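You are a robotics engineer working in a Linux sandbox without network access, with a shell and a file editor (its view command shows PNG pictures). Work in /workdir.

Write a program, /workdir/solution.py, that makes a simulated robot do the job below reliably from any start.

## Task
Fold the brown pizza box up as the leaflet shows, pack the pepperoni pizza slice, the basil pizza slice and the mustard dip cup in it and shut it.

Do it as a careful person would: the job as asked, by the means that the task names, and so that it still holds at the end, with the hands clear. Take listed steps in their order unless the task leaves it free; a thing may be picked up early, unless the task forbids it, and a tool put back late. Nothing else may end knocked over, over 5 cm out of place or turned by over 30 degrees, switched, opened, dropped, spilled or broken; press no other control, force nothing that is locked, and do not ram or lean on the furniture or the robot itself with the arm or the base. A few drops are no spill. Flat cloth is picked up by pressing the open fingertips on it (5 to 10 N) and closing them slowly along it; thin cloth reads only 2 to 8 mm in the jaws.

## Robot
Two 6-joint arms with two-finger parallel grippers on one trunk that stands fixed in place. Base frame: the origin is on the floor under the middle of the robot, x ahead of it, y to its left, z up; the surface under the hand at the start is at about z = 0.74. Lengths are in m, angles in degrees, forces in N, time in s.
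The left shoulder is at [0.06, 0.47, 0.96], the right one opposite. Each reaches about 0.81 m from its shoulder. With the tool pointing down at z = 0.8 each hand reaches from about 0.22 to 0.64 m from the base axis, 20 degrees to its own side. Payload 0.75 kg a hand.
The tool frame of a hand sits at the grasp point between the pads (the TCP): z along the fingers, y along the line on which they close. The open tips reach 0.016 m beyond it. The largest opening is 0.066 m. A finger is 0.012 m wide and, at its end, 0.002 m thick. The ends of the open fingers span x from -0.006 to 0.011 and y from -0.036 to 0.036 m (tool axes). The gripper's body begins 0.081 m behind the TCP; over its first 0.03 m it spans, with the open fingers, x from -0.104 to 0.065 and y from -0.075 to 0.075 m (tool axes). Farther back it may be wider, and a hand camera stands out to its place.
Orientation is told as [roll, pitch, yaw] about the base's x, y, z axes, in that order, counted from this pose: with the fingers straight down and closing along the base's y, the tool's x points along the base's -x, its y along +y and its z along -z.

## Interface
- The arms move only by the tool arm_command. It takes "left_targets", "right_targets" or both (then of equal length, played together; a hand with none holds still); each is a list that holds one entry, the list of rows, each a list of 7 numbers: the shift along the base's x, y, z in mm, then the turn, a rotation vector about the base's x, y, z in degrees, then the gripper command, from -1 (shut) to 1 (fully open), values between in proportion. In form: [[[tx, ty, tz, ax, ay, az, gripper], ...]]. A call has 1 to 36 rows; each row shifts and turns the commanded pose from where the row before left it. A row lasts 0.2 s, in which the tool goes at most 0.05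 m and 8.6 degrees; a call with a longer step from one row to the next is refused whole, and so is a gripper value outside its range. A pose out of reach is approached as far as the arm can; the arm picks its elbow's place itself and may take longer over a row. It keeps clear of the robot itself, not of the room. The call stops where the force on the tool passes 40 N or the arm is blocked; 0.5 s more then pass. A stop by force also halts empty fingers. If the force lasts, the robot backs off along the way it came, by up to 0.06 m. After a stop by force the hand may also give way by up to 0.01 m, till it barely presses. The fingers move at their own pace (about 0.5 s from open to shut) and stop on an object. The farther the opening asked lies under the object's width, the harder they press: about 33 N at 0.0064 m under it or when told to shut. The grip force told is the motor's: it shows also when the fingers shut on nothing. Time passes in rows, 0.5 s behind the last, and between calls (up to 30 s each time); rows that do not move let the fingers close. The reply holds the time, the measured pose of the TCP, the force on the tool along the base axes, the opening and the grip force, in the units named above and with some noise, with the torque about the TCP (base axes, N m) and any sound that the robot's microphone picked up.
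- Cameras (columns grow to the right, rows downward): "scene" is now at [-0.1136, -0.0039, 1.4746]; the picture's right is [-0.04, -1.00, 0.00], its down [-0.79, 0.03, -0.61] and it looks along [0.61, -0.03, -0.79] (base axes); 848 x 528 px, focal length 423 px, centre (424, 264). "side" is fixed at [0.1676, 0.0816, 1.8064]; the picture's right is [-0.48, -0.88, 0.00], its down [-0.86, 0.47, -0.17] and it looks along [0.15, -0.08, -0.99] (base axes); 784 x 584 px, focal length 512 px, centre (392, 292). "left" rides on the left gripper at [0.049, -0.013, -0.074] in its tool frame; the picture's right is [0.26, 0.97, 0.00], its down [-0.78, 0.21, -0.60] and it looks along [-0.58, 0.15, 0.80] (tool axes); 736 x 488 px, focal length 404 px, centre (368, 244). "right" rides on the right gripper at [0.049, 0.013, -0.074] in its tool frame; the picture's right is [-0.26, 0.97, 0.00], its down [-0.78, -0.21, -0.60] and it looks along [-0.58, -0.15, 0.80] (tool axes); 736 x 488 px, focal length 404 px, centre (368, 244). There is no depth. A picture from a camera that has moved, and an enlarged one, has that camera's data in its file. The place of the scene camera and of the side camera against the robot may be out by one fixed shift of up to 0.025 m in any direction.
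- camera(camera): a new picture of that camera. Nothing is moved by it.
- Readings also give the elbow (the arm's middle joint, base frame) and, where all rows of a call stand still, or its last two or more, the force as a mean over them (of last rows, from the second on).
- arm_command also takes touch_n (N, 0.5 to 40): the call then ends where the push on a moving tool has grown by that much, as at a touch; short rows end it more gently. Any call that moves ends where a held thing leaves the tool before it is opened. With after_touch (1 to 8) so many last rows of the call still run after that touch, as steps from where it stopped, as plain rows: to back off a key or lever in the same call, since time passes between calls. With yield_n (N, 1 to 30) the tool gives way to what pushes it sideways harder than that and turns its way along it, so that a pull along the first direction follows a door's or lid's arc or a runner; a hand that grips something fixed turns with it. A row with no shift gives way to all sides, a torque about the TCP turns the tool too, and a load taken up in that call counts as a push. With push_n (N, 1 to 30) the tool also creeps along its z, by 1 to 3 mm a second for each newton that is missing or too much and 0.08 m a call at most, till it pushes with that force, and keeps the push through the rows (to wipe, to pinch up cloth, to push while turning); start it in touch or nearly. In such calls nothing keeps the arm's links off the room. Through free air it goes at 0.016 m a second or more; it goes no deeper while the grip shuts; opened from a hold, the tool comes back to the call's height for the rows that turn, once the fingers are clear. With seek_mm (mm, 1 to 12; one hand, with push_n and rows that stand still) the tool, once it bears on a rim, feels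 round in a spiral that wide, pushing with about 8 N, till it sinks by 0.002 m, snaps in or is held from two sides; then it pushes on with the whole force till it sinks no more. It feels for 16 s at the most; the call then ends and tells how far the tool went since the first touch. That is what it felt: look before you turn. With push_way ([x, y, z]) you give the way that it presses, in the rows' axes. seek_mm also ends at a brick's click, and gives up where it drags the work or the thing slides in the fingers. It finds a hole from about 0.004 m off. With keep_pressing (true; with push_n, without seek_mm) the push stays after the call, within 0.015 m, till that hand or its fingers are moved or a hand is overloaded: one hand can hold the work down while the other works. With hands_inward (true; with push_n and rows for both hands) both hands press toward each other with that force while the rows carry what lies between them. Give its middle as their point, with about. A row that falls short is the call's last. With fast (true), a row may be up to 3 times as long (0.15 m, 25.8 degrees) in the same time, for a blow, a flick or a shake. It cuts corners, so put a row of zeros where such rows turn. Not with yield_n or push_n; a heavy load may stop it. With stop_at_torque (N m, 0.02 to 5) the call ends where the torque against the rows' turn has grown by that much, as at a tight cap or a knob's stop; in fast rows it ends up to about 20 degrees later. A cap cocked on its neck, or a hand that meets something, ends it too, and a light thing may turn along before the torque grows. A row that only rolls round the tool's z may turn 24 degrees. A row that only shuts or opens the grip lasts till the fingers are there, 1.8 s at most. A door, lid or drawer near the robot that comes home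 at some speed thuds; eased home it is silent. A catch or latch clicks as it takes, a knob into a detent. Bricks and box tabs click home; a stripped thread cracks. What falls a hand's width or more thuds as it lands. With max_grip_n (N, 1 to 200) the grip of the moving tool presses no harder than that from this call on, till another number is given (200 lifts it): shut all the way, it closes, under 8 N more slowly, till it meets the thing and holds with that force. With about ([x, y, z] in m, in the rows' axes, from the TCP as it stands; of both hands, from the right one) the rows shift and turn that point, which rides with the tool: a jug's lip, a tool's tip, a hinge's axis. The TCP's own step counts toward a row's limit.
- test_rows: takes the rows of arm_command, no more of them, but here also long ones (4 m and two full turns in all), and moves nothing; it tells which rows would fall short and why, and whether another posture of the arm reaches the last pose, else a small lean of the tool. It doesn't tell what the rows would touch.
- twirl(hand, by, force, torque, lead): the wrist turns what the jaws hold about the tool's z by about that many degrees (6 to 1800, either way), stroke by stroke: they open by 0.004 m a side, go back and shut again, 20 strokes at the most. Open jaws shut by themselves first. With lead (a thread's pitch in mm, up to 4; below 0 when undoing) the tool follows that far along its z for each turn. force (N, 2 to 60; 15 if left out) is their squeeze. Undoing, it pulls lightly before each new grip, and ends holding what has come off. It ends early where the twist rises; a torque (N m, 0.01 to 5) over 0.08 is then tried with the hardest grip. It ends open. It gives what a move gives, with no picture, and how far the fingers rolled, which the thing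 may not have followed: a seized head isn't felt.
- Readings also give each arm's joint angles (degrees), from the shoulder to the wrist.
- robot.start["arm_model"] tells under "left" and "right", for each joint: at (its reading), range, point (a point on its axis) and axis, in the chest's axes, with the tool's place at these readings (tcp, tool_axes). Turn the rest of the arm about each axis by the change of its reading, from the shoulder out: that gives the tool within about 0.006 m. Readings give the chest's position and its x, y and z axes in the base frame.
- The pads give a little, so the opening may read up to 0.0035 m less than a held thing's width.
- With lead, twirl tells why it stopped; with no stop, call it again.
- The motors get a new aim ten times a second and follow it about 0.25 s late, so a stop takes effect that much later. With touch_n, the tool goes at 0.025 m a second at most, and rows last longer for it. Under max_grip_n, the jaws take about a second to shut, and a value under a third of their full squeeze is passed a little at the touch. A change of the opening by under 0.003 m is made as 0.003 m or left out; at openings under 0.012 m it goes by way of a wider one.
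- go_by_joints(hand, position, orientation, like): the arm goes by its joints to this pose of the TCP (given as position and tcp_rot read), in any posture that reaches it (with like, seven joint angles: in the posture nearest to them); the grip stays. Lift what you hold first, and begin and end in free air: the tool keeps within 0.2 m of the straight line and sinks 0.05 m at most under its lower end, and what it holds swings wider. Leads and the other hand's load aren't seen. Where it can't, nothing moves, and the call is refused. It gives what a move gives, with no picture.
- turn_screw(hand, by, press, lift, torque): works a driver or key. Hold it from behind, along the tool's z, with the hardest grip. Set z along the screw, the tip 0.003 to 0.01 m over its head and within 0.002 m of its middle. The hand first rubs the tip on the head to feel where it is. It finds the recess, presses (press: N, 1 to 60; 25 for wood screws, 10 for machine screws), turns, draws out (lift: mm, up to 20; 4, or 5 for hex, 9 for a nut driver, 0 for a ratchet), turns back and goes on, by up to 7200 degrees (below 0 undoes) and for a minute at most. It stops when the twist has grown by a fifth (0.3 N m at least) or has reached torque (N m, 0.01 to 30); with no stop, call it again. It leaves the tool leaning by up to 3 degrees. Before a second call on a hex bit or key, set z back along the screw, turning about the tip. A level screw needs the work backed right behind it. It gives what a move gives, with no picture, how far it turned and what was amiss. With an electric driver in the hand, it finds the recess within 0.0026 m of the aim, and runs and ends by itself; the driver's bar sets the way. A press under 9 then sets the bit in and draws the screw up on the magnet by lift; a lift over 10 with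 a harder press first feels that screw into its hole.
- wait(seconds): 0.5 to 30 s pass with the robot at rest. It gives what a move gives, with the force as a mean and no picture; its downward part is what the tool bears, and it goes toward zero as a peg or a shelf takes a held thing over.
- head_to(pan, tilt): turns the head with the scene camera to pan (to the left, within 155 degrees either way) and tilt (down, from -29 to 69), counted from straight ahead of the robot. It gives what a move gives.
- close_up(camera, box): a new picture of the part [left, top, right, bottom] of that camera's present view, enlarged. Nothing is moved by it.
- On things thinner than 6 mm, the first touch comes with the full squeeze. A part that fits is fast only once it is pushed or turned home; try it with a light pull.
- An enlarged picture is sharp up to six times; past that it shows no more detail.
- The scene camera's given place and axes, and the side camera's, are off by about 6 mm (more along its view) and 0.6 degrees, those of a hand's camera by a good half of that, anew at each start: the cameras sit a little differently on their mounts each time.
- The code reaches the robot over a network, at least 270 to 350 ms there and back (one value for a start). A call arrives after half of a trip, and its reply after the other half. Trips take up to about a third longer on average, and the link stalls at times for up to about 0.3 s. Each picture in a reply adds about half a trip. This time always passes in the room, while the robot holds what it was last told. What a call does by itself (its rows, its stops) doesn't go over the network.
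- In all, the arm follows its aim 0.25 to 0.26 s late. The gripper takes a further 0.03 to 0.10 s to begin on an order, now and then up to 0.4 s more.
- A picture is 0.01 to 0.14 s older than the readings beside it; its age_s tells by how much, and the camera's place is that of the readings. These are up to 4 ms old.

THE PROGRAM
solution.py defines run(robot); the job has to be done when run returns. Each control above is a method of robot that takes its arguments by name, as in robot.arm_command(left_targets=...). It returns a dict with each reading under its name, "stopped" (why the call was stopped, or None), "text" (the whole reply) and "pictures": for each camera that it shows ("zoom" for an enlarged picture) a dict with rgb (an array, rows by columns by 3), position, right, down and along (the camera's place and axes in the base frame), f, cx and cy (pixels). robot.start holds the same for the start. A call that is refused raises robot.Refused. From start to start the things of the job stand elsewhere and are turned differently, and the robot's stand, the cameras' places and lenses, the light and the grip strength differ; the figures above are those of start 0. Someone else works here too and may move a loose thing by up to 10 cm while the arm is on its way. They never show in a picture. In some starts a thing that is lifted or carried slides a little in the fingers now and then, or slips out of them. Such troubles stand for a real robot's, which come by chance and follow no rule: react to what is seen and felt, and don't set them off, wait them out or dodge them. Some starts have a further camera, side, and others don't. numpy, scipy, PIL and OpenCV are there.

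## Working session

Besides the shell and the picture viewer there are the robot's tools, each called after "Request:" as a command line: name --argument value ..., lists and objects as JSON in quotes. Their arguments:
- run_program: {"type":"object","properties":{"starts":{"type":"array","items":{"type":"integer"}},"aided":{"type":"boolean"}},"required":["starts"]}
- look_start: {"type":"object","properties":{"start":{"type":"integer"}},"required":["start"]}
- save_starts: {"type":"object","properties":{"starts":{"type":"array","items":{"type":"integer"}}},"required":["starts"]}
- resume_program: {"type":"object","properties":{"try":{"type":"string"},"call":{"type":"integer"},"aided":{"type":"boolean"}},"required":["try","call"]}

Start 0 reads:
clock: 0.0
left_position: [0.3816, 0.2523, 1.0407]
left_tcp_rot: [0.4, 0.8, -0.2]
left_ft_force: [0.0, -0.4, 1.1]
left_torque: [0.01, 0.0, 0.01]
left_grip_width: 0.066
left_grip_force: 0.1
left_joint angles: [34.0, 6.2, 0.0, 86.0, 0.1, 88.7, 33.8]
left_elbow: [0.1362, 0.4191, 1.2521]
right_position: [0.2819, -0.0568, 0.945]
right_tcp_rot: [-0.9, 0.4, 0.2]
right_ft_force: [0.2, 0.3, -0.9]
right_torque: [0.01, 0.01, 0.01]
right_grip_width: 0.066
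right_grip_force: 0.0
right_joint angles: [61.8, 24.7, 0.0, 77.5, 0.0, 78.9, 61.4]
right_elbow: [0.145, -0.312, 1.2081]
chest position: [-0.0001, -0.0, 0.96]
chest axes: [[1.0, -0.0004, 0.0], [0.0004, 1.0, 0.0], [0.0, 0.0, 1.0]]
head pan, tilt: [-2.4, 52.4]
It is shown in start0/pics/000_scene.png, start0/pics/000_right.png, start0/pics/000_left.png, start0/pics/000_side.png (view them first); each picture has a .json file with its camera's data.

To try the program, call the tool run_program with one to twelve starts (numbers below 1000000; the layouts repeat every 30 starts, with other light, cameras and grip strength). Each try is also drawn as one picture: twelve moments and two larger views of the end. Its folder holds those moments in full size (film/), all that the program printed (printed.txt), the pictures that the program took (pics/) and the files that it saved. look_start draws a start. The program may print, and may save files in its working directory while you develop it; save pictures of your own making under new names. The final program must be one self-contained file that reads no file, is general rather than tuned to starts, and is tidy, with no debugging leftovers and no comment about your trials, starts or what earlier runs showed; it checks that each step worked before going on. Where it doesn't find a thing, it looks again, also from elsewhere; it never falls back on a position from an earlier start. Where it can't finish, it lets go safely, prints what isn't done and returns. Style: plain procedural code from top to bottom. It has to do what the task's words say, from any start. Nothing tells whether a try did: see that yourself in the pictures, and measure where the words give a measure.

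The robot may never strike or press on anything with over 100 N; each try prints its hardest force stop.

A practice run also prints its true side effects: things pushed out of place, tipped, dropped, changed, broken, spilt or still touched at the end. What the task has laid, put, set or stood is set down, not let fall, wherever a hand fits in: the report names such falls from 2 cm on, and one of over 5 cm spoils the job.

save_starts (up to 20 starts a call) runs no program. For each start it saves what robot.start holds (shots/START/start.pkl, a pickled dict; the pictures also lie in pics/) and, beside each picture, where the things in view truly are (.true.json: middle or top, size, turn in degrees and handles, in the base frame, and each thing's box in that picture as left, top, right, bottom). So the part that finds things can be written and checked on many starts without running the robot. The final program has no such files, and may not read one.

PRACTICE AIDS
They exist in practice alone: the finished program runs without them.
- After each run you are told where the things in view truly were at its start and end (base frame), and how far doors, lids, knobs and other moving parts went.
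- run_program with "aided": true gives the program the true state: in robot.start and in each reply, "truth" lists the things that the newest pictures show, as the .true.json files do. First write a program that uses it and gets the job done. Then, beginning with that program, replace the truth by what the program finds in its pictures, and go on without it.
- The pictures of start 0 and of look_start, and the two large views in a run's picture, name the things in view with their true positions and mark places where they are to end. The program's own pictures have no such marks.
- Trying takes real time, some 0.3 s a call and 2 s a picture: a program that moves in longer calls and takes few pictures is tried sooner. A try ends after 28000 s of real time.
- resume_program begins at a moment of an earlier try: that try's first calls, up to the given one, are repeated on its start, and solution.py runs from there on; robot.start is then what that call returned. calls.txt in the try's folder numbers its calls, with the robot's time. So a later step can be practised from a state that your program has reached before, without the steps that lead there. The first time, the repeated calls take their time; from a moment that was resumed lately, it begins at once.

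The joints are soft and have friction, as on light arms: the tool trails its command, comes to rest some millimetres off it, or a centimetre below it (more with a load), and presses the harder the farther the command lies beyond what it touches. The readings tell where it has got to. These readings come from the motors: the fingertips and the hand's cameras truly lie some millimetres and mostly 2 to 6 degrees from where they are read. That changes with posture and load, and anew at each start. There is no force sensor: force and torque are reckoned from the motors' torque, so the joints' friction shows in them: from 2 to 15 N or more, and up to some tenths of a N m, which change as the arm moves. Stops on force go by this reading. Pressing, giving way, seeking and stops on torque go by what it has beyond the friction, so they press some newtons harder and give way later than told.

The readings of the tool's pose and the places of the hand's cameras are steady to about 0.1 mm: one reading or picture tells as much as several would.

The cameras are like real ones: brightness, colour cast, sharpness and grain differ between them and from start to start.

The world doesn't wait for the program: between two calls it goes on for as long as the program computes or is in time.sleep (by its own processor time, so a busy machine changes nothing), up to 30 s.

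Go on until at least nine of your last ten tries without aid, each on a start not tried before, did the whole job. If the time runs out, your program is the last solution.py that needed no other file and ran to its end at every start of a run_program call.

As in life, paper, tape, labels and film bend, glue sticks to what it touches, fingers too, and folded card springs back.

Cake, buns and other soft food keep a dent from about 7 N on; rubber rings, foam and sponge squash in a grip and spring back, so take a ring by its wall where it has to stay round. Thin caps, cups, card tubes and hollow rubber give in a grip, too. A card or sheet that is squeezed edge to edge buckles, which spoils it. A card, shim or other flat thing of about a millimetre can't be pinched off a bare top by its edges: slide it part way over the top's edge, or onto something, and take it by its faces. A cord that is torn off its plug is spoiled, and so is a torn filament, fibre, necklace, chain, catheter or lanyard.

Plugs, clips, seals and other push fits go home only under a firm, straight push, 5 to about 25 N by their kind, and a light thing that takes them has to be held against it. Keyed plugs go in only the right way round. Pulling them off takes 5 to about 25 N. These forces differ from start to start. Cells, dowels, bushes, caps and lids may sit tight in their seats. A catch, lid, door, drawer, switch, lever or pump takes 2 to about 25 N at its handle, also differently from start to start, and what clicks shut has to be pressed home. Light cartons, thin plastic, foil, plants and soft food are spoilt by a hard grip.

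```bash
cd /workdir; ls -laR . | head -50; cat start0/pics/*.json; nproc; free -g; python3 --version
```

```text
.:
total 16
drwxr-xr-x  4 agent agent 4096 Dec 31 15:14 .
drwxr-xr-x 22 root  root  4096 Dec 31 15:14 ..
drwxr-xr-x  2 agent agent 4096 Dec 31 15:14 pics
drwxr-xr-x  3 agent agent 4096 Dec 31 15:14 start0

./pics:
total 8
drwxr-xr-x 2 agent agent 4096 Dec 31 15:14 .
drwxr-xr-x 4 agent agent 4096 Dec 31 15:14 ..

./start0:
total 12
drwxr-xr-x 3 agent agent 4096 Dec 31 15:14 .
drwxr-xr-x 4 agent agent 4096 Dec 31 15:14 ..
drwxr-xr-x 2 agent agent 4096 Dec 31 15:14 pics

./start0/pics:
total 2200
drwxr-xr-x 2 agent agent   4096 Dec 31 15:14 .
drwxr-xr-x 3 agent agent   4096 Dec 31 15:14 ..
-rw-r--r-- 1 agent agent    198 Jan  1  1970 000_left.json
-rw-r--r-- 1 agent agent 525405 Jan  1  1970 000_left.png
-rw-r--r-- 1 agent agent    201 Jan  1  1970 000_right.json
-rw-r--r-- 1 agent agent 459641 Jan  1  1970 000_right.png
-rw-r--r-- 1 agent agent    200 Jan  1  1970 000_scene.json
-rw-r--r-- 1 agent agent 566772 Jan  1  1970 000_scene.png
-rw-r--r-- 1 agent agent    199 Jan  1  1970 000_side.json
-rw-r--r-- 1 agent agent 665945 Jan  1  1970 000_side.png
{"position": [0.3347, 0.2389, 1.1154], "right": [-0.2524, 0.9675, 0.0108], "down": [0.7847, 0.1981, 0.5874], "along": [0.5662, 0.1567, -0.8092], "f": 404.3, "cx": 368.0, "cy": 244.0, "age_s": 0.102}{"position": [0.2339, -0.0422, 1.0192], "right": [0.2515, 0.9678, -0.0166], "down": [0.7814, -0.1929, 0.5935], "along": [0.5712, -0.1622, -0.8047], "f": 404.3, "cx": 368.0, "cy": 244.0, "age_s": 0.078}{"position": [-0.1136, -0.0039, 1.4746], "right": [-0.0426, -0.9991, 0.0], "down": [-0.7914, 0.0337, -0.6104], "along": [0.6098, -0.026, -0.7921], "f": 422.6, "cx": 424.0, "cy": 264.0, "age_s": 0.074}{"position": [0.1676,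 0.0816, 1.8064], "right": [-0.4794, -0.8776, 0.0], "down": [-0.8646, 0.4723, -0.1718], "along": [0.1507, -0.0823, -0.9851], "f": 511.7, "cx": 392.0, "cy": 292.0, "age_s": 0.096}2
               total        used        free      shared  buff/cache   available
Mem:               3           0           3           0           0           3
Swap:              0           0           0
Python 3.13.15
```

View /workdir/start0/pics/000_scene.png

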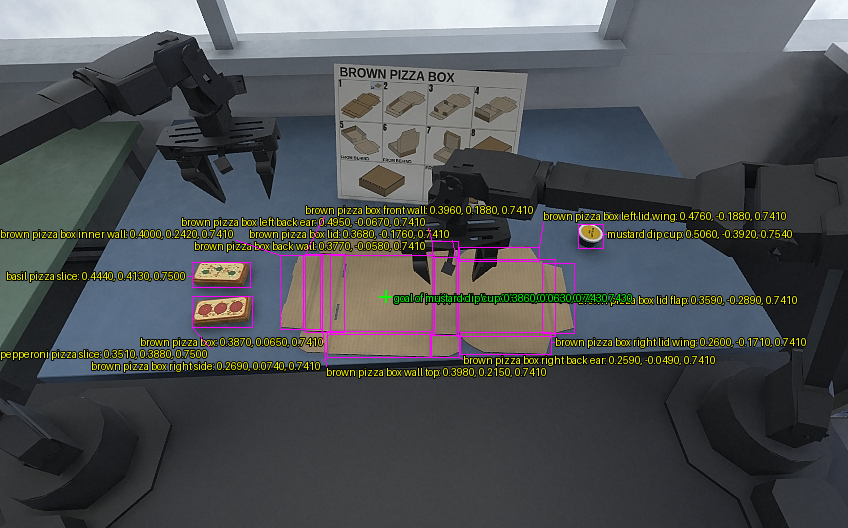

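View /workdir/start0/pics/000_side.png

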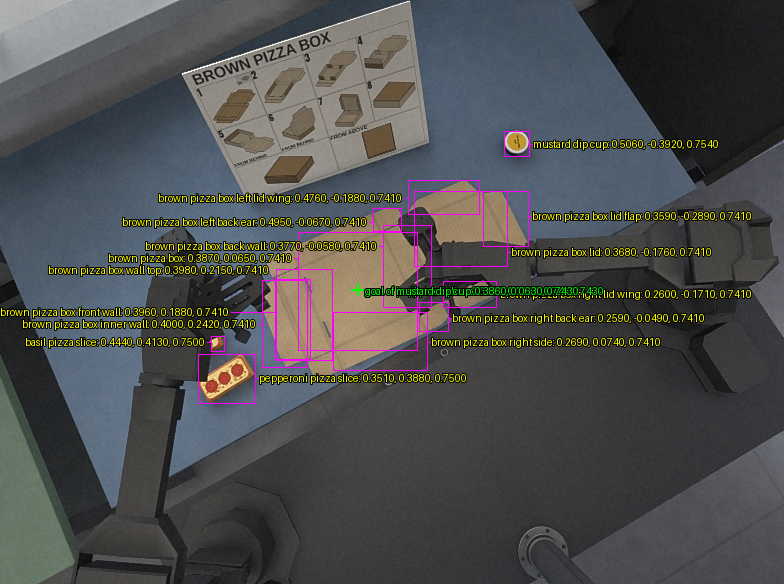

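View /workdir/start0/pics/000_left.png

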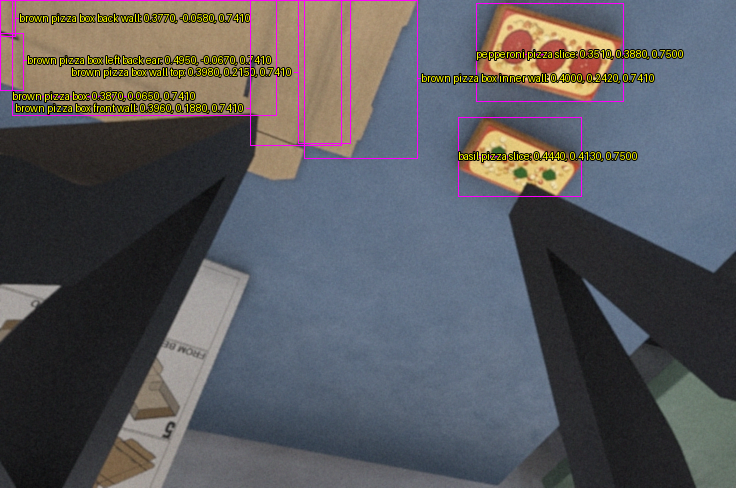

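View /workdir/start0/pics/000_right.png

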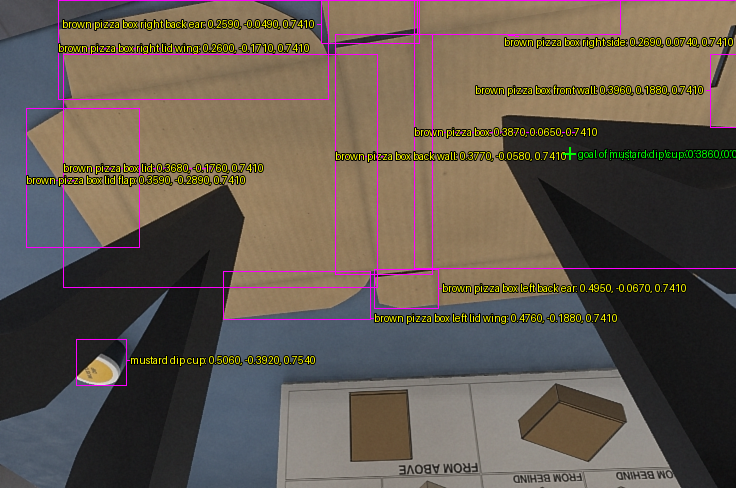

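Request:
save_starts --starts '[0,1,2,3,4,5,6,7,8,9,10,11,12,13,14,15,16,17,18,19]'

```text
shots/0: start.pkl, pics/000_scene.true.json, pics/000_right.true.json, pics/000_left.true.json, pics/000_side.true.json
shots/1: start.pkl, pics/000_scene.true.json, pics/000_right.true.json, pics/000_left.true.json, pics/000_side.true.json
shots/2: start.pkl, pics/000_scene.true.json, pics/000_right.true.json, pics/000_left.true.json, pics/000_side.true.json
shots/3: start.pkl, pics/000_scene.true.json, pics/000_right.true.json, pics/000_left.true.json, pics/000_side.true.json
shots/4: start.pkl, pics/000_scene.true.json, pics/000_right.true.json, pics/000_left.true.json, pics/000_side.true.json
shots/5: start.pkl, pics/000_scene.true.json, pics/000_right.true.json, pics/000_left.true.json, pics/000_side.true.json
shots/6: start.pkl, pics/000_scene.true.json, pics/000_right.true.json, pics/000_left.true.json, pics/000_side.true.json
shots/7: start.pkl, pics/000_scene.true.json, pics/000_right.true.json, pics/000_left.true.json, pics/000_side.true.json
shots/8: start.pkl, pics/000_scene.true.json, pics/000_right.true.json, pics/000_left.true.json, pics/000_side.true.json
shots/9: start.pkl, pics/000_scene.true.json, pics/000_right.true.json, pics/000_left.true.json, pics/000_side.true.json
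shots/10: start.pkl, pics/000_scene.true.json, pics/000_right.true.json, pics/000_left.true.json, pics/000_side.true.json
shots/11: start.pkl, pics/000_scene.true.json, pics/000_right.true.json, pics/000_left.true.json, pics/000_side.true.json
shots/12: start.pkl, pics/000_scene.true.json, pics/000_right.true.json, pics/000_left.true.json, pics/000_side.true.json
shots/13: start.pkl, pics/000_scene.true.json, pics/000_right.true.json, pics/000_left.true.json, pics/000_side.true.json
shots/14: start.pkl, pics/000_scene.true.json, pics/000_right.true.json, pics/000_left.true.json, pics/000_side.true.json
shots/15: start.pkl, pics/000_scene.true.json, pics/000_right.true.json, pics/000_left.true.json, pics/000_side.true.json
shots/16: start.pkl, pics/000_scene.true.json, pics/000_right.true.json, pics/000_left.true.json, pics/000_side.true.json
shots/17: start.pkl, pics/000_scene.true.json, pics/000_right.true.json, pics/000_left.true.json, pics/000_side.true.json
shots/18: start.pkl, pics/000_scene.true.json, pics/000_right.true.json, pics/000_left.true.json, pics/000_side.true.json
shots/19: start.pkl, pics/000_scene.true.json, pics/000_right.true.json, pics/000_left.true.json, pics/000_side.true.json
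```

```bash
cd /workdir; cat > solution.py <<'E'
import numpy as np
from PIL import Image
def run(robot):
    print({k:v for k,v in robot.start.items() if k not in('pictures',)})
    r=robot.arm_command(right_targets=[[[0,-30,20,0,0,0,1]]*10],left_targets=[[[0,20,5,0,0,0,1]]*10])
    print(r['text'])
    print(r.keys(), r['pictures'].keys())
    r=robot.camera(camera='scene')
    print(r['text'])
    r=robot.close_up(camera='scene',box=[325,55,535,215])
    print(r['text'])
    for b in ([335,75,435,135],[425,75,525,135],[335,120,435,170],[425,120,525,175],[335,155,525,210],[270,235,430,365],[420,235,580,365]):
        r=robot.close_up(camera='scene',box=b)
    r=robot.close_up(camera='side',box=[250,170,540,390])
E
```

```text
(no output)
```

Request:
run_program --starts '[0]' --aided true

```text
start 0: the program ran to its end; ended at 7 s after 11 calls; force stops 0; side effects: none; picture: runs/002_start0/film.png
truly, at the start (base frame, m): brown pizza box middle [0.387, 0.065, 0.741], turned 176.0 degrees; pepperoni pizza slice middle [0.351, 0.388, 0.75], turned -86.0 degrees; brown pizza box inside top [0.386, 0.063, 0.743], turned 176.0 degrees; basil pizza slice middle [0.444, 0.413, 0.75], turned 85.0 degrees; mustard dip cup middle [0.506, -0.392, 0.754], turned 157.0 degrees; brown pizza box right back ear middle [0.259, -0.049, 0.741], turned to 0.0 degrees (shut 90.0, open 0.0); brown pizza box back wall middle [0.377, -0.058, 0.741], turned to -0.0 degrees (shut 90.0, open 0.0); brown pizza box right lid wing middle [0.26, -0.171, 0.741], turned to 0.0 degrees (shut 90.0, open 0.0); brown pizza box right side middle [0.269, 0.074, 0.741], turned to 0.0 degrees (shut 90.0, open 0.0); brown pizza box lid middle [0.368, -0.176, 0.741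], turned to 0.0 degrees (shut 90.0, open 0.0); brown pizza box left back ear middle [0.495, -0.067, 0.741], turned to 0.0 degrees (shut 90.0, open 0.0); brown pizza box inner wall middle [0.4, 0.242, 0.741], turned to 0.0 degrees (shut 90.0, open 0.0); brown pizza box wall top middle [0.398, 0.215, 0.741], turned to -0.0 degrees (shut 90.0, open 0.0); brown pizza box front wall middle [0.396, 0.188, 0.741], turned to -0.0 degrees (shut 90.0, open 0.0); brown pizza box left lid wing middle [0.476, -0.188, 0.741], turned to 0.0 degrees (shut 90.0, open 0.0); brown pizza box lid flap middle [0.359, -0.289, 0.741], turned to 0.0 degrees (shut 90.0, open 0.0)
truly, at the end (base frame, m): brown pizza box middle [0.387, 0.065, 0.741], turned 176.0 degrees; pepperoni pizza slice middle [0.351, 0.388, 0.75], turned -86.0 degrees; brown pizza box inside top [0.386, 0.063, 0.743], turned 176.0 degrees; basil pizza slice middle [0.444, 0.413, 0.75], turned 85.0 degrees; mustard dip cup middle [0.506, -0.392, 0.754], turned 157.0 degrees; brown pizza box inner wall middle [0.4, 0.242, 0.741], turned to 0.0 degrees (shut 90.0, open 0.0); brown pizza box lid flap middle [0.359, -0.289, 0.741], turned to 0.0 degrees (shut 90.0, open 0.0); brown pizza box wall top middle [0.398, 0.215, 0.741], turned to -0.0 degrees (shut 90.0, open 0.0); brown pizza box front wall middle [0.396, 0.188, 0.741], turned to -0.0 degrees (shut 90.0, open 0.0); brown pizza box right front ear middle [0.279, 0.198, 0.741], turned to -0.0 degrees (shut 90.0, open 0.0); brown pizza box right lid wing middle [0.26, -0.171, 0.741], turned to 0.0 degrees (shut 90.0, open 0.0)
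truly, parts that move: brown pizza box right back ear turns from 90 (shut) to 0 (open) degrees: 0 at the start, 0 to 0 on the way, 0 at the end; brown pizza box back wall turns from 90 (shut) to 0 (open) degrees: -0 at the start, -0 to -0 on the way, -0 at the end; brown pizza box right lid wing turns from 90 (shut) to 0 (open) degrees: 0 at the start, 0 to 0 on the way, 0 at the end; brown pizza box right side turns from 90 (shut) to 0 (open) degrees: 0 at the start, 0 to 0 on the way, 0 at the end; brown pizza box lid turns from 90 (shut) to 0 (open) degrees: 0 at the start, 0 to 0 on the way, 0 at the end; brown pizza box left back ear turns from 90 (shut) to 0 (open) degrees: 0 at the start, 0 to 0 on the way, 0 at the end; brown pizza box inner wall turns from 90 (shut) to 0 (open) degrees: 0 at the start, 0 to 0 on the way, 0 at the end; brown pizza box wall top turns from 90 (shut) to 0 (open) degrees: -0 at the start, -0 to -0 on the way, -0 at the end
18, 0.1756]], 'axis': [[0.0, 0.0, -1.0], [0.5596, 0.8288, 0.0], [0.0, 0.0, 0.0], [0.5596, 0.8288, 0.0], [-0.8282, 0.5591, 0.0386], [0.5595, 0.8288, -0.0021], [0.0144, -0.0072, 0.9999]], 'slides': [False, False, False, False, False, False, False], 'tcp': [0.3814, 0.2525, 0.0806], 'tool_axes': [[-0.9999, 0.0031, 0.0136], [0.0032, 1.0, 0.0071], [-0.0136, 0.0072, -0.9999]]}, 'right': {'at': [61.77, 24.67, 0.0, 77.47, 0.0, 78.86, 61.45], 'range': [[-175.0, 175.0], [-104.0, 70.0], [0.0, 0.0], [2.0, 178.0], [-175.0, 175.0], [-105.0, 126.0], [-175.0, 175.0]], 'point': [[0.06, -0.47, -0.048], [0.06, -0.47, 0.0], [0.06, -0.47, 0.0], [0.1448, -0.312, 0.2478], [0.2373, -0.1397, 0.2057], [0.2836, -0.0536, 0.1847], [0.2827, -0.0552, 0.0799]], 'axis': [[0.0, 0.0, 1.0], [-0.8811, 0.473, 0.0], [0.0, 0.0, 0.0], [-0.8811, 0.473, 0.0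], [0.4624, 0.8614, -0.2103], [-0.8811, 0.473, 0.0001], [-0.0083, -0.0153, -0.9998]], 'slides': [False, False, False, False, False, False, False], 'tcp': [0.282, -0.0566, -0.0151], 'tool_axes': [[-1.0, -0.0047, 0.0076], [-0.0049, 0.9999, -0.0153], [-0.0075, -0.0153, -0.9999]]}}}
clock: 2.7
left_position: [0.3832, 0.4514, 1.0854]
left_tcp_rot: [0.0, 1.7, -0.1]
left_ft_force: [-0.2, -0.3, -1.4]
left_torque: [-0.02, -0.1, 0.0]
left_grip_width: 0.066
left_grip_force: 0.0
left_joint angles: [3.2, -5.5, 0.0, 91.6, 0.1, 95.7, 3.1]
left_elbow: [0.09, 0.4679, 1.2639]
right_position: [0.2836, -0.353, 1.1453]
right_tcp_rot: [-0.6, 1.2, 0.2]
right_ft_force: [0.7, -0.1, -1.8]
right_torque: [0.05, -0.08, 0.0]
right_grip_width: 0.066
right_grip_force: 0.0
right_joint angles: [27.5, -17.2, 0.0, 91.6, 0.1, 107.0, 27.3]
right_elbow: [0.0319, -0.4851, 1.2643]
left joints allow a turn about the tool's z of: [170.0, -170.0]
right joints allow a turn about the tool's z of: [140.0, -200.0]
chest position: [-0.0001, -0.0, 0.96]
chest axes: [[1.0, 0.0, 0.0], [0.0, 1.0, 0.0], [0.0, 0.0, 1.0]]
head pan, tilt: [-2.4, 52.4]
dict_keys(['stopped', 'text', 'clock', 'left_position', 'left_tcp_rot', 'left_ft_force', 'left_torque', 'left_grip_width', 'left_grip_force', 'left_joint angles', 'left_elbow', 'right_position', 'right_tcp_rot', 'right_ft_force', 'right_torque', 'right_grip_width', 'right_grip_force', 'right_joint angles', 'right_elbow', "left joints allow a turn about the tool's z of", "right joints allow a turn about the tool's z of", 'chest position', 'chest axes', 'head pan, tilt', 'truth', 'pictures']) dict_keys([])
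taken
3.30 times; it has an f, cx and cy of its own
```

```bash
cd /workdir; ls -R runs | head -60; cat runs/002_start0/printed.txt | head -c 9000; cat runs/002_start0/calls.txt; cat shots/0/pics/000_scene.true.json
```

```text
runs:
002_start0

runs/002_start0:
calls.txt
film
film.png
pics
printed.txt
solution.py

runs/002_start0/film:
00_0s.png
01_0s.png
02_0s.png
03_3s.png
04_3s.png
05_3s.png
06_3s.png
07_3s.png
08_3s.png
09_7s.png
10_7s.png
11_7s.png

runs/002_start0/pics:
000_left.json
000_left.png
000_right.json
000_right.png
000_scene.json
000_scene.png
000_side.json
000_side.png
002_scene.json
002_scene.png
003_zoom.json
003_zoom.png
004_zoom.json
004_zoom.png
005_zoom.json
005_zoom.png
006_zoom.json
006_zoom.png
007_zoom.json
007_zoom.png
008_zoom.json
008_zoom.png
009_zoom.json
009_zoom.png
010_zoom.json
010_zoom.png
011_zoom.json
011_zoom.png
{'stopped': None, 'text': 'clock: 0.0\nleft_position: [0.3816, 0.2523, 1.0407]\nleft_tcp_rot: [0.4, 0.8, -0.2]\nleft_ft_force: [0.0, -0.4, 1.1]\nleft_torque: [0.01, 0.0, 0.01]\nleft_grip_width: 0.066\nleft_grip_force: 0.1\nleft_joint angles: [34.0, 6.2, 0.0, 86.0, 0.1, 88.7, 33.8]\nleft_elbow: [0.1362, 0.4191, 1.2521]\nright_position: [0.2819, -0.0568, 0.945]\nright_tcp_rot: [-0.9, 0.4, 0.2]\nright_ft_force: [0.2, 0.3, -0.9]\nright_torque: [0.01, 0.01, 0.01]\nright_grip_width: 0.066\nright_grip_force: 0.0\nright_joint angles: [61.8, 24.7, 0.0, 77.5, 0.0, 78.9, 61.4]\nright_elbow: [0.145, -0.312, 1.2081]\nchest position: [-0.0001, -0.0, 0.96]\nchest axes: [[1.0, -0.0004, 0.0], [0.0004, 1.0, 0.0], [0.0, 0.0, 1.0]]\nhead pan, tilt: [-2.4, 52.4]', 'clock': 0.0, 'left_position': [0.3816, 0.2523, 1.0407], 'left_tcp_rot': [0.4, 0.8, -0.2], 'left_ft_force': [0.0, -0.4, 1.1], 'left_torque': [0.01, 0.0, 0.01], 'left_grip_width':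 0.066, 'left_grip_force': 0.1, 'left_joint angles': [34.0, 6.2, 0.0, 86.0, 0.1, 88.7, 33.8], 'left_elbow': [0.1362, 0.4191, 1.2521], 'right_position': [0.2819, -0.0568, 0.945], 'right_tcp_rot': [-0.9, 0.4, 0.2], 'right_ft_force': [0.2, 0.3, -0.9], 'right_torque': [0.01, 0.01, 0.01], 'right_grip_width': 0.066, 'right_grip_force': 0.0, 'right_joint angles': [61.8, 24.7, 0.0, 77.5, 0.0, 78.9, 61.4], 'right_elbow': [0.145, -0.312, 1.2081], 'chest position': [-0.0001, -0.0, 0.96], 'chest axes': [[1.0, -0.0004, 0.0], [0.0004, 1.0, 0.0], [0.0, 0.0, 1.0]], 'head pan, tilt': [-2.4, 52.4], 'truth': [{'name': 'brown pizza box', 'centre': [0.387, 0.065, 0.741], 'size': [0.188, 0.198, 0.003], 'yaw': 176.0, 'tilt': 0, 'foot_top_z': [0.74, 0.743]}, {'name': 'pepperoni pizza slice', 'centre': [0.351, 0.388, 0.75], 'size': [0.105, 0.052, 0.02], 'yaw': -86.0, 'tilt': 0, 'foot_top_z': [0.74, 0.76]}, {'name': 'brown pizza box inside', 'top': [0.386, 0.063, 0.743], 'size': [0.161, 0.161], 'yaw': 176.0}, {'name': 'basil pizza slice', 'centre': [0.444, 0.413, 0.75], 'size': [0.105, 0.052, 0.02], 'yaw': 85.0, 'tilt': 0, 'foot_top_z': [0.74, 0.76]}, {'name': 'mustard dip cup', 'centre': [0.506, -0.392, 0.754], 'size': [0.052, 0.052, 0.029], 'yaw': 157.0, 'tilt': 0, 'foot_top_z': [0.74, 0.769]}, {'name': 'brown pizza box right back ear', 'centre': [0.259, -0.049, 0.741], 'handles': [[0.262, -0.069, 0.741]], 'moves': 'turns', 'axis': [-1.0, 0.08, 0.0], 'pivot': [0.261, -0.022, 0.741], 'now': 0.0, 'shut_open': [90.0, 0.0]}, {'name': 'brown pizza box back wall', 'centre': [0.377, -0.058, 0.741], 'moves': 'turns', 'axis': [-1.0, 0.08, 0.0], 'pivot': [0.379, -0.034, 0.741], 'now': -0.0, 'shut_open': [90.0, 0.0]}, {'name': 'brown pizza box right lid wing', 'centre': [0.26, -0.171, 0.741], 'handles': [[0.246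, -0.181, 0.741]], 'moves': 'turns', 'axis': [0.08, 1.0, 0.0], 'pivot': [0.279, -0.169, 0.741], 'now': 0.0, 'shut_open': [90.0, 0.0]}, {'name': 'brown pizza box right side', 'centre': [0.269, 0.074, 0.741], 'moves': 'turns', 'axis': [0.08, 1.0, 0.0], 'pivot': [0.293, 0.072, 0.741], 'now': 0.0, 'shut_open': [90.0, 0.0]}, {'name': 'brown pizza box lid', 'centre': [0.368, -0.176, 0.741], 'moves': 'turns', 'axis': [-1.0, 0.08, 0.0], 'pivot': [0.375, -0.082, 0.741], 'now': 0.0, 'shut_open': [90.0, 0.0]}, {'name': 'brown pizza box left back ear', 'centre': [0.495, -0.067, 0.741], 'handles': [[0.483, -0.087, 0.741]], 'moves': 'turns', 'axis': [-1.0, 0.08, 0.0], 'pivot': [0.498, -0.04, 0.741], 'now': 0.0, 'shut_open': [90.0, 0.0]}, {'name': 'brown pizza box inner wall', 'centre': [0.4, 0.242, 0.741], 'handles': [[0.402, 0.257, 0.741]], 'moves': 'turns', 'axis': [1.0, -0.08, 0.0], 'pivot': [0.399, 0.218, 0.741], 'now': 0.0, 'shut_open': [90.0, 0.0]}, {'name': 'brown pizza box wall top', 'centre': [0.398, 0.215, 0.741], 'moves': 'turns', 'axis': [1.0, -0.08, 0.0], 'pivot': [0.398, 0.211, 0.741], 'now': -0.0, 'shut_open': [90.0, 0.0]}, {'name': 'brown pizza box front wall', 'centre': [0.396, 0.188, 0.741], 'moves': 'turns', 'axis': [1.0, -0.08, 0.0], 'pivot': [0.394, 0.163, 0.741], 'now': -0.0, 'shut_open': [90.0, 0.0]}, {'name': 'brown pizza box left lid wing', 'centre': [0.476, -0.188, 0.741], 'handles': [[0.488, -0.199, 0.741]], 'moves': 'turns', 'axis': [-0.08, -1.0, 0.0], 'pivot': [0.457, -0.183, 0.741], 'now': 0.0, 'shut_open': [90.0, 0.0]}, {'name': 'brown pizza box lid flap', 'centre': [0.359, -0.289, 0.741], 'handles': [[0.358, -0.301, 0.741]], 'moves': 'turns', 'axis': [-1.0, 0.08, 0.0], 'pivot': [0.361, -0.27, 0.741], 'now': 0.0, 'shut_open': [90.0, 0.0]}], 'arm_model':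 {'left': {'at': [34.02, 6.17, 0.0, 86.05, 0.12, 88.7, 33.8], 'range': [[-175.0, 175.0], [-104.0, 70.0], [0.0, 0.0], [2.0, 178.0], [-175.0, 175.0], [-105.0, 126.0], [-175.0, 175.0]], 'point': [[0.06, 0.47, -0.0481], [0.06, 0.47, 0.0], [0.06, 0.47, 0.0], [0.1358, 0.4188, 0.2919], [0.3014, 0.307, 0.2841], [0.3842, 0.2511, 0.2803], [0.3827, 0.2518, 0.1756]], 'axis': [[0.0, 0.0, -1.0], [0.5596, 0.8288, 0.0], [0.0, 0.0, 0.0], [0.5596, 0.8288, 0.0], [-0.8282, 0.5591, 0.0386], [0.5595, 0.8288, -0.0021], [0.0144, -0.0072, 0.9999]], 'slides': [False, False, False, False, False, False, False], 'tcp': [0.3814, 0.2525, 0.0806], 'tool_axes': [[-0.9999, 0.0031, 0.0136], [0.0032, 1.0, 0.0071], [-0.0136, 0.0072, -0.9999]]}, 'right': {'at': [61.77, 24.67, 0.0, 77.47, 0.0, 78.86, 61.45], 'range': [[-175.0, 175.0], [-104.0, 70.0], [0.0, 0.0], [2.0, 178.0], [-175.0, 175.0], [-105.0, 126.0], [-175.0, 175.0]], 'point': [[0.06, -0.47, -0.048], [0.06, -0.47, 0.0], [0.06, -0.47, 0.0], [0.1448, -0.312, 0.2478], [0.2373, -0.1397, 0.2057], [0.2836, -0.0536, 0.1847], [0.2827, -0.0552, 0.0799]], 'axis': [[0.0, 0.0, 1.0], [-0.8811, 0.473, 0.0], [0.0, 0.0, 0.0], [-0.8811, 0.473, 0.0], [0.4624, 0.8614, -0.2103], [-0.8811, 0.473, 0.0001], [-0.0083, -0.0153, -0.9998]], 'slides': [False, False, False, False, False, False, False], 'tcp': [0.282, -0.0566, -0.0151], 'tool_axes': [[-1.0, -0.0047, 0.0076], [-0.0049, 0.9999, -0.0153], [-0.0075, -0.0153, -0.9999]]}}}
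clock: 2.7
left_position: [0.3832, 0.4514, 1.0854]
left_tcp_rot: [0.0, 1.7, -0.1]
left_ft_force: [-0.2, -0.3, -1.4]
left_torque: [-0.02, -0.1, 0.0]
left_grip_width: 0.066
left_grip_force: 0.0
left_joint angles: [3.2, -5.5, 0.0, 91.6, 0.1, 95.7, 3.1]
left_elbow: [0.09, 0.4679, 1.2639]
right_position: [0.2836, -0.353, 1.1453]
right_tcp_rot: [-0.6, 1.2, 0.2]
right_ft_force: [0.7, -0.1, -1.8]
right_torque: [0.05, -0.08, 0.0]
right_grip_width: 0.066
right_grip_force: 0.0
right_joint angles: [27.5, -17.2, 0.0, 91.6, 0.1, 107.0, 27.3]
right_elbow: [0.0319, -0.4851, 1.2643]
left joints allow a turn about the tool's z of: [170.0, -170.0]
right joints allow a turn about the tool's z of: [140.0, -200.0]
chest position: [-0.0001, -0.0, 0.96]
chest axes: [[1.0, 0.0, 0.0], [0.0, 1.0, 0.0], [0.0, 0.0, 1.0]]
head pan, tilt: [-2.4, 52.4]
dict_keys(['stopped', 'text', 'clock', 'left_position', 'left_tcp_rot', 'left_ft_force', 'left_torque', 'left_grip_width', 'left_grip_force', 'left_joint angles', 'left_elbow', 'right_position', 'right_tcp_rot', 'right_ft_force', 'right_torque', 'right_grip_width', 'right_grip_force', 'right_joint angles', 'right_elbow', "left joints allow a turn about the tool's z of", "right joints allow a turn about the tool's z of", 'chest position', 'chest axes', 'head pan, tilt', 'truth', 'pictures']) dict_keys([])
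taken
3.30 times; it has an f, cx and cy of its own
1 2.7 s arm_command
2 3.0 s camera
3 3.5 s close_up
4 3.9 s close_up
5 4.4 s close_up
6 4.9 s close_up
7 5.3 s close_up
8 5.8 s close_up
9 6.2 s close_up
10 6.7 s close_up
11 7.2 s close_up
{"time_s": 0.0, "things": [{"name": "brown pizza box", "centre": [0.387, 0.065, 0.741], "size": [0.188, 0.198, 0.003], "yaw": 176.0, "tilt": 0, "foot_top_z": [0.74, 0.743], "box": [330, 255, 434, 334]}, {"name": "pepperoni pizza slice", "centre": [0.351, 0.388, 0.75], "size": [0.105, 0.052, 0.02], "yaw": -86.0, "tilt": 0, "foot_top_z": [0.74, 0.76], "box": [192, 296, 252, 327]}, {"name": "brown pizza box inside", "top": [0.386, 0.063, 0.743], "size": [0.161, 0.161], "yaw": 176.0}, {"name": "basil pizza slice", "centre": [0.444, 0.413, 0.75], "size": [0.105, 0.052, 0.02], "yaw": 85.0, "tilt": 0, "foot_top_z": [0.74, 0.76], "box": [192, 262, 250, 287]}, {"name": "mustard dip cup", "centre": [0.506, -0.392, 0.754], "size": [0.052, 0.052, 0.029], "yaw": 157.0, "tilt": 0, "foot_top_z": [0.74, 0.769], "box": [578, 224, 603, 248]}, {"name": "brown pizza box right back ear", "centre": [0.259, -0.049, 0.741], "handles": [[0.262, -0.069, 0.741]], "moves": "turns", "axis": [-1.0, 0.08, 0.0], "pivot": [0.261, -0.022, 0.741], "now": 0.0, "shut_open": [90.0, 0.0], "box": [430, 335, 459, 357]}, {"name": "brown pizza box back wall", "centre": [0.377, -0.058, 0.741], "moves": "turns", "axis": [-1.0, 0.08, 0.0], "pivot": [0.379, -0.034, 0.741], "now": -0.0, "shut_open": [90.0, 0.0], "box": [432, 257, 458, 335]}, {"name": "brown pizza box right lid wing", "centre": [0.26, -0.171, 0.741], "handles": [[0.246, -0.181, 0.741]], "moves": "turns", "axis": [0.08, 1.0, 0.0], "pivot": [0.279, -0.169, 0.741], "now": 0.0, "shut_open": [90.0, 0.0], "box": [460, 332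, 551, 354]}, {"name": "brown pizza box right side", "centre": [0.269, 0.074, 0.741], "moves": "turns", "axis": [0.08, 1.0, 0.0], "pivot": [0.293, 0.072, 0.741], "now": 0.0, "shut_open": [90.0, 0.0], "box": [327, 331, 431, 357]}, {"name": "brown pizza box lid", "centre": [0.368, -0.176, 0.741], "moves": "turns", "axis": [-1.0, 0.08, 0.0], "pivot": [0.375, -0.082, 0.741], "now": 0.0, "shut_open": [90.0, 0.0], "box": [456, 259, 555, 336]}, {"name": "brown pizza box left back ear", "centre": [0.495, -0.067, 0.741], "handles": [[0.483, -0.087, 0.741]], "moves": "turns", "axis": [-1.0, 0.08, 0.0], "pivot": [0.498, -0.04, 0.741], "now": 0.0, "shut_open": [90.0, 0.0], "box": [432, 241, 458, 257]}, {"name": "brown pizza box inner wall", "centre": [0.4, 0.242, 0.741], "handles": [[0.402, 0.257, 0.741]], "moves": "turns", "axis": [1.0, -0.08, 0.0], "pivot": [0.399, 0.218, 0.741], "now": 0.0, "shut_open": [90.0, 0.0], "box": [280, 255, 320, 329]}, {"name": "brown pizza box wall top", "centre": [0.398, 0.215, 0.741], "moves": "turns", "axis": [1.0, -0.08, 0.0], "pivot": [0.398, 0.211, 0.741], "now": -0.0, "shut_open": [90.0, 0.0], "box": [303, 255, 322, 329]}, {"name": "brown pizza box front wall", "centre": [0.396, 0.188, 0.741], "moves": "turns", "axis": [1.0, -0.08, 0.0], "pivot": [0.394, 0.163, 0.741], "now": -0.0, "shut_open": [90.0, 0.0], "box": [305, 254, 344, 332]}, {"name": "brown pizza box left lid wing", "centre": [0.476, -0.188, 0.741], "handles": [[0.488, -0.199, 0.741]], "moves": "turns", "axis": [-0.08, -1.0, 0.0], "pivot": [0.457, -0.183, 0.741], "now": 0.0, "shut_open": [90.0, 0.0], "box": [459, 247, 539, 261]}, {"name": "brown pizza box lid flap", "centre": [0.359, -0.289, 0.741], "handles": [[0.358, -0.301, 0.741]], "moves": "turns", "axis": [-1.0, 0.08, 0.0], "pivot":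 [0.361, -0.27, 0.741], "now": 0.0, "shut_open": [90.0, 0.0], "box": [542, 263, 574, 333]}]}
```

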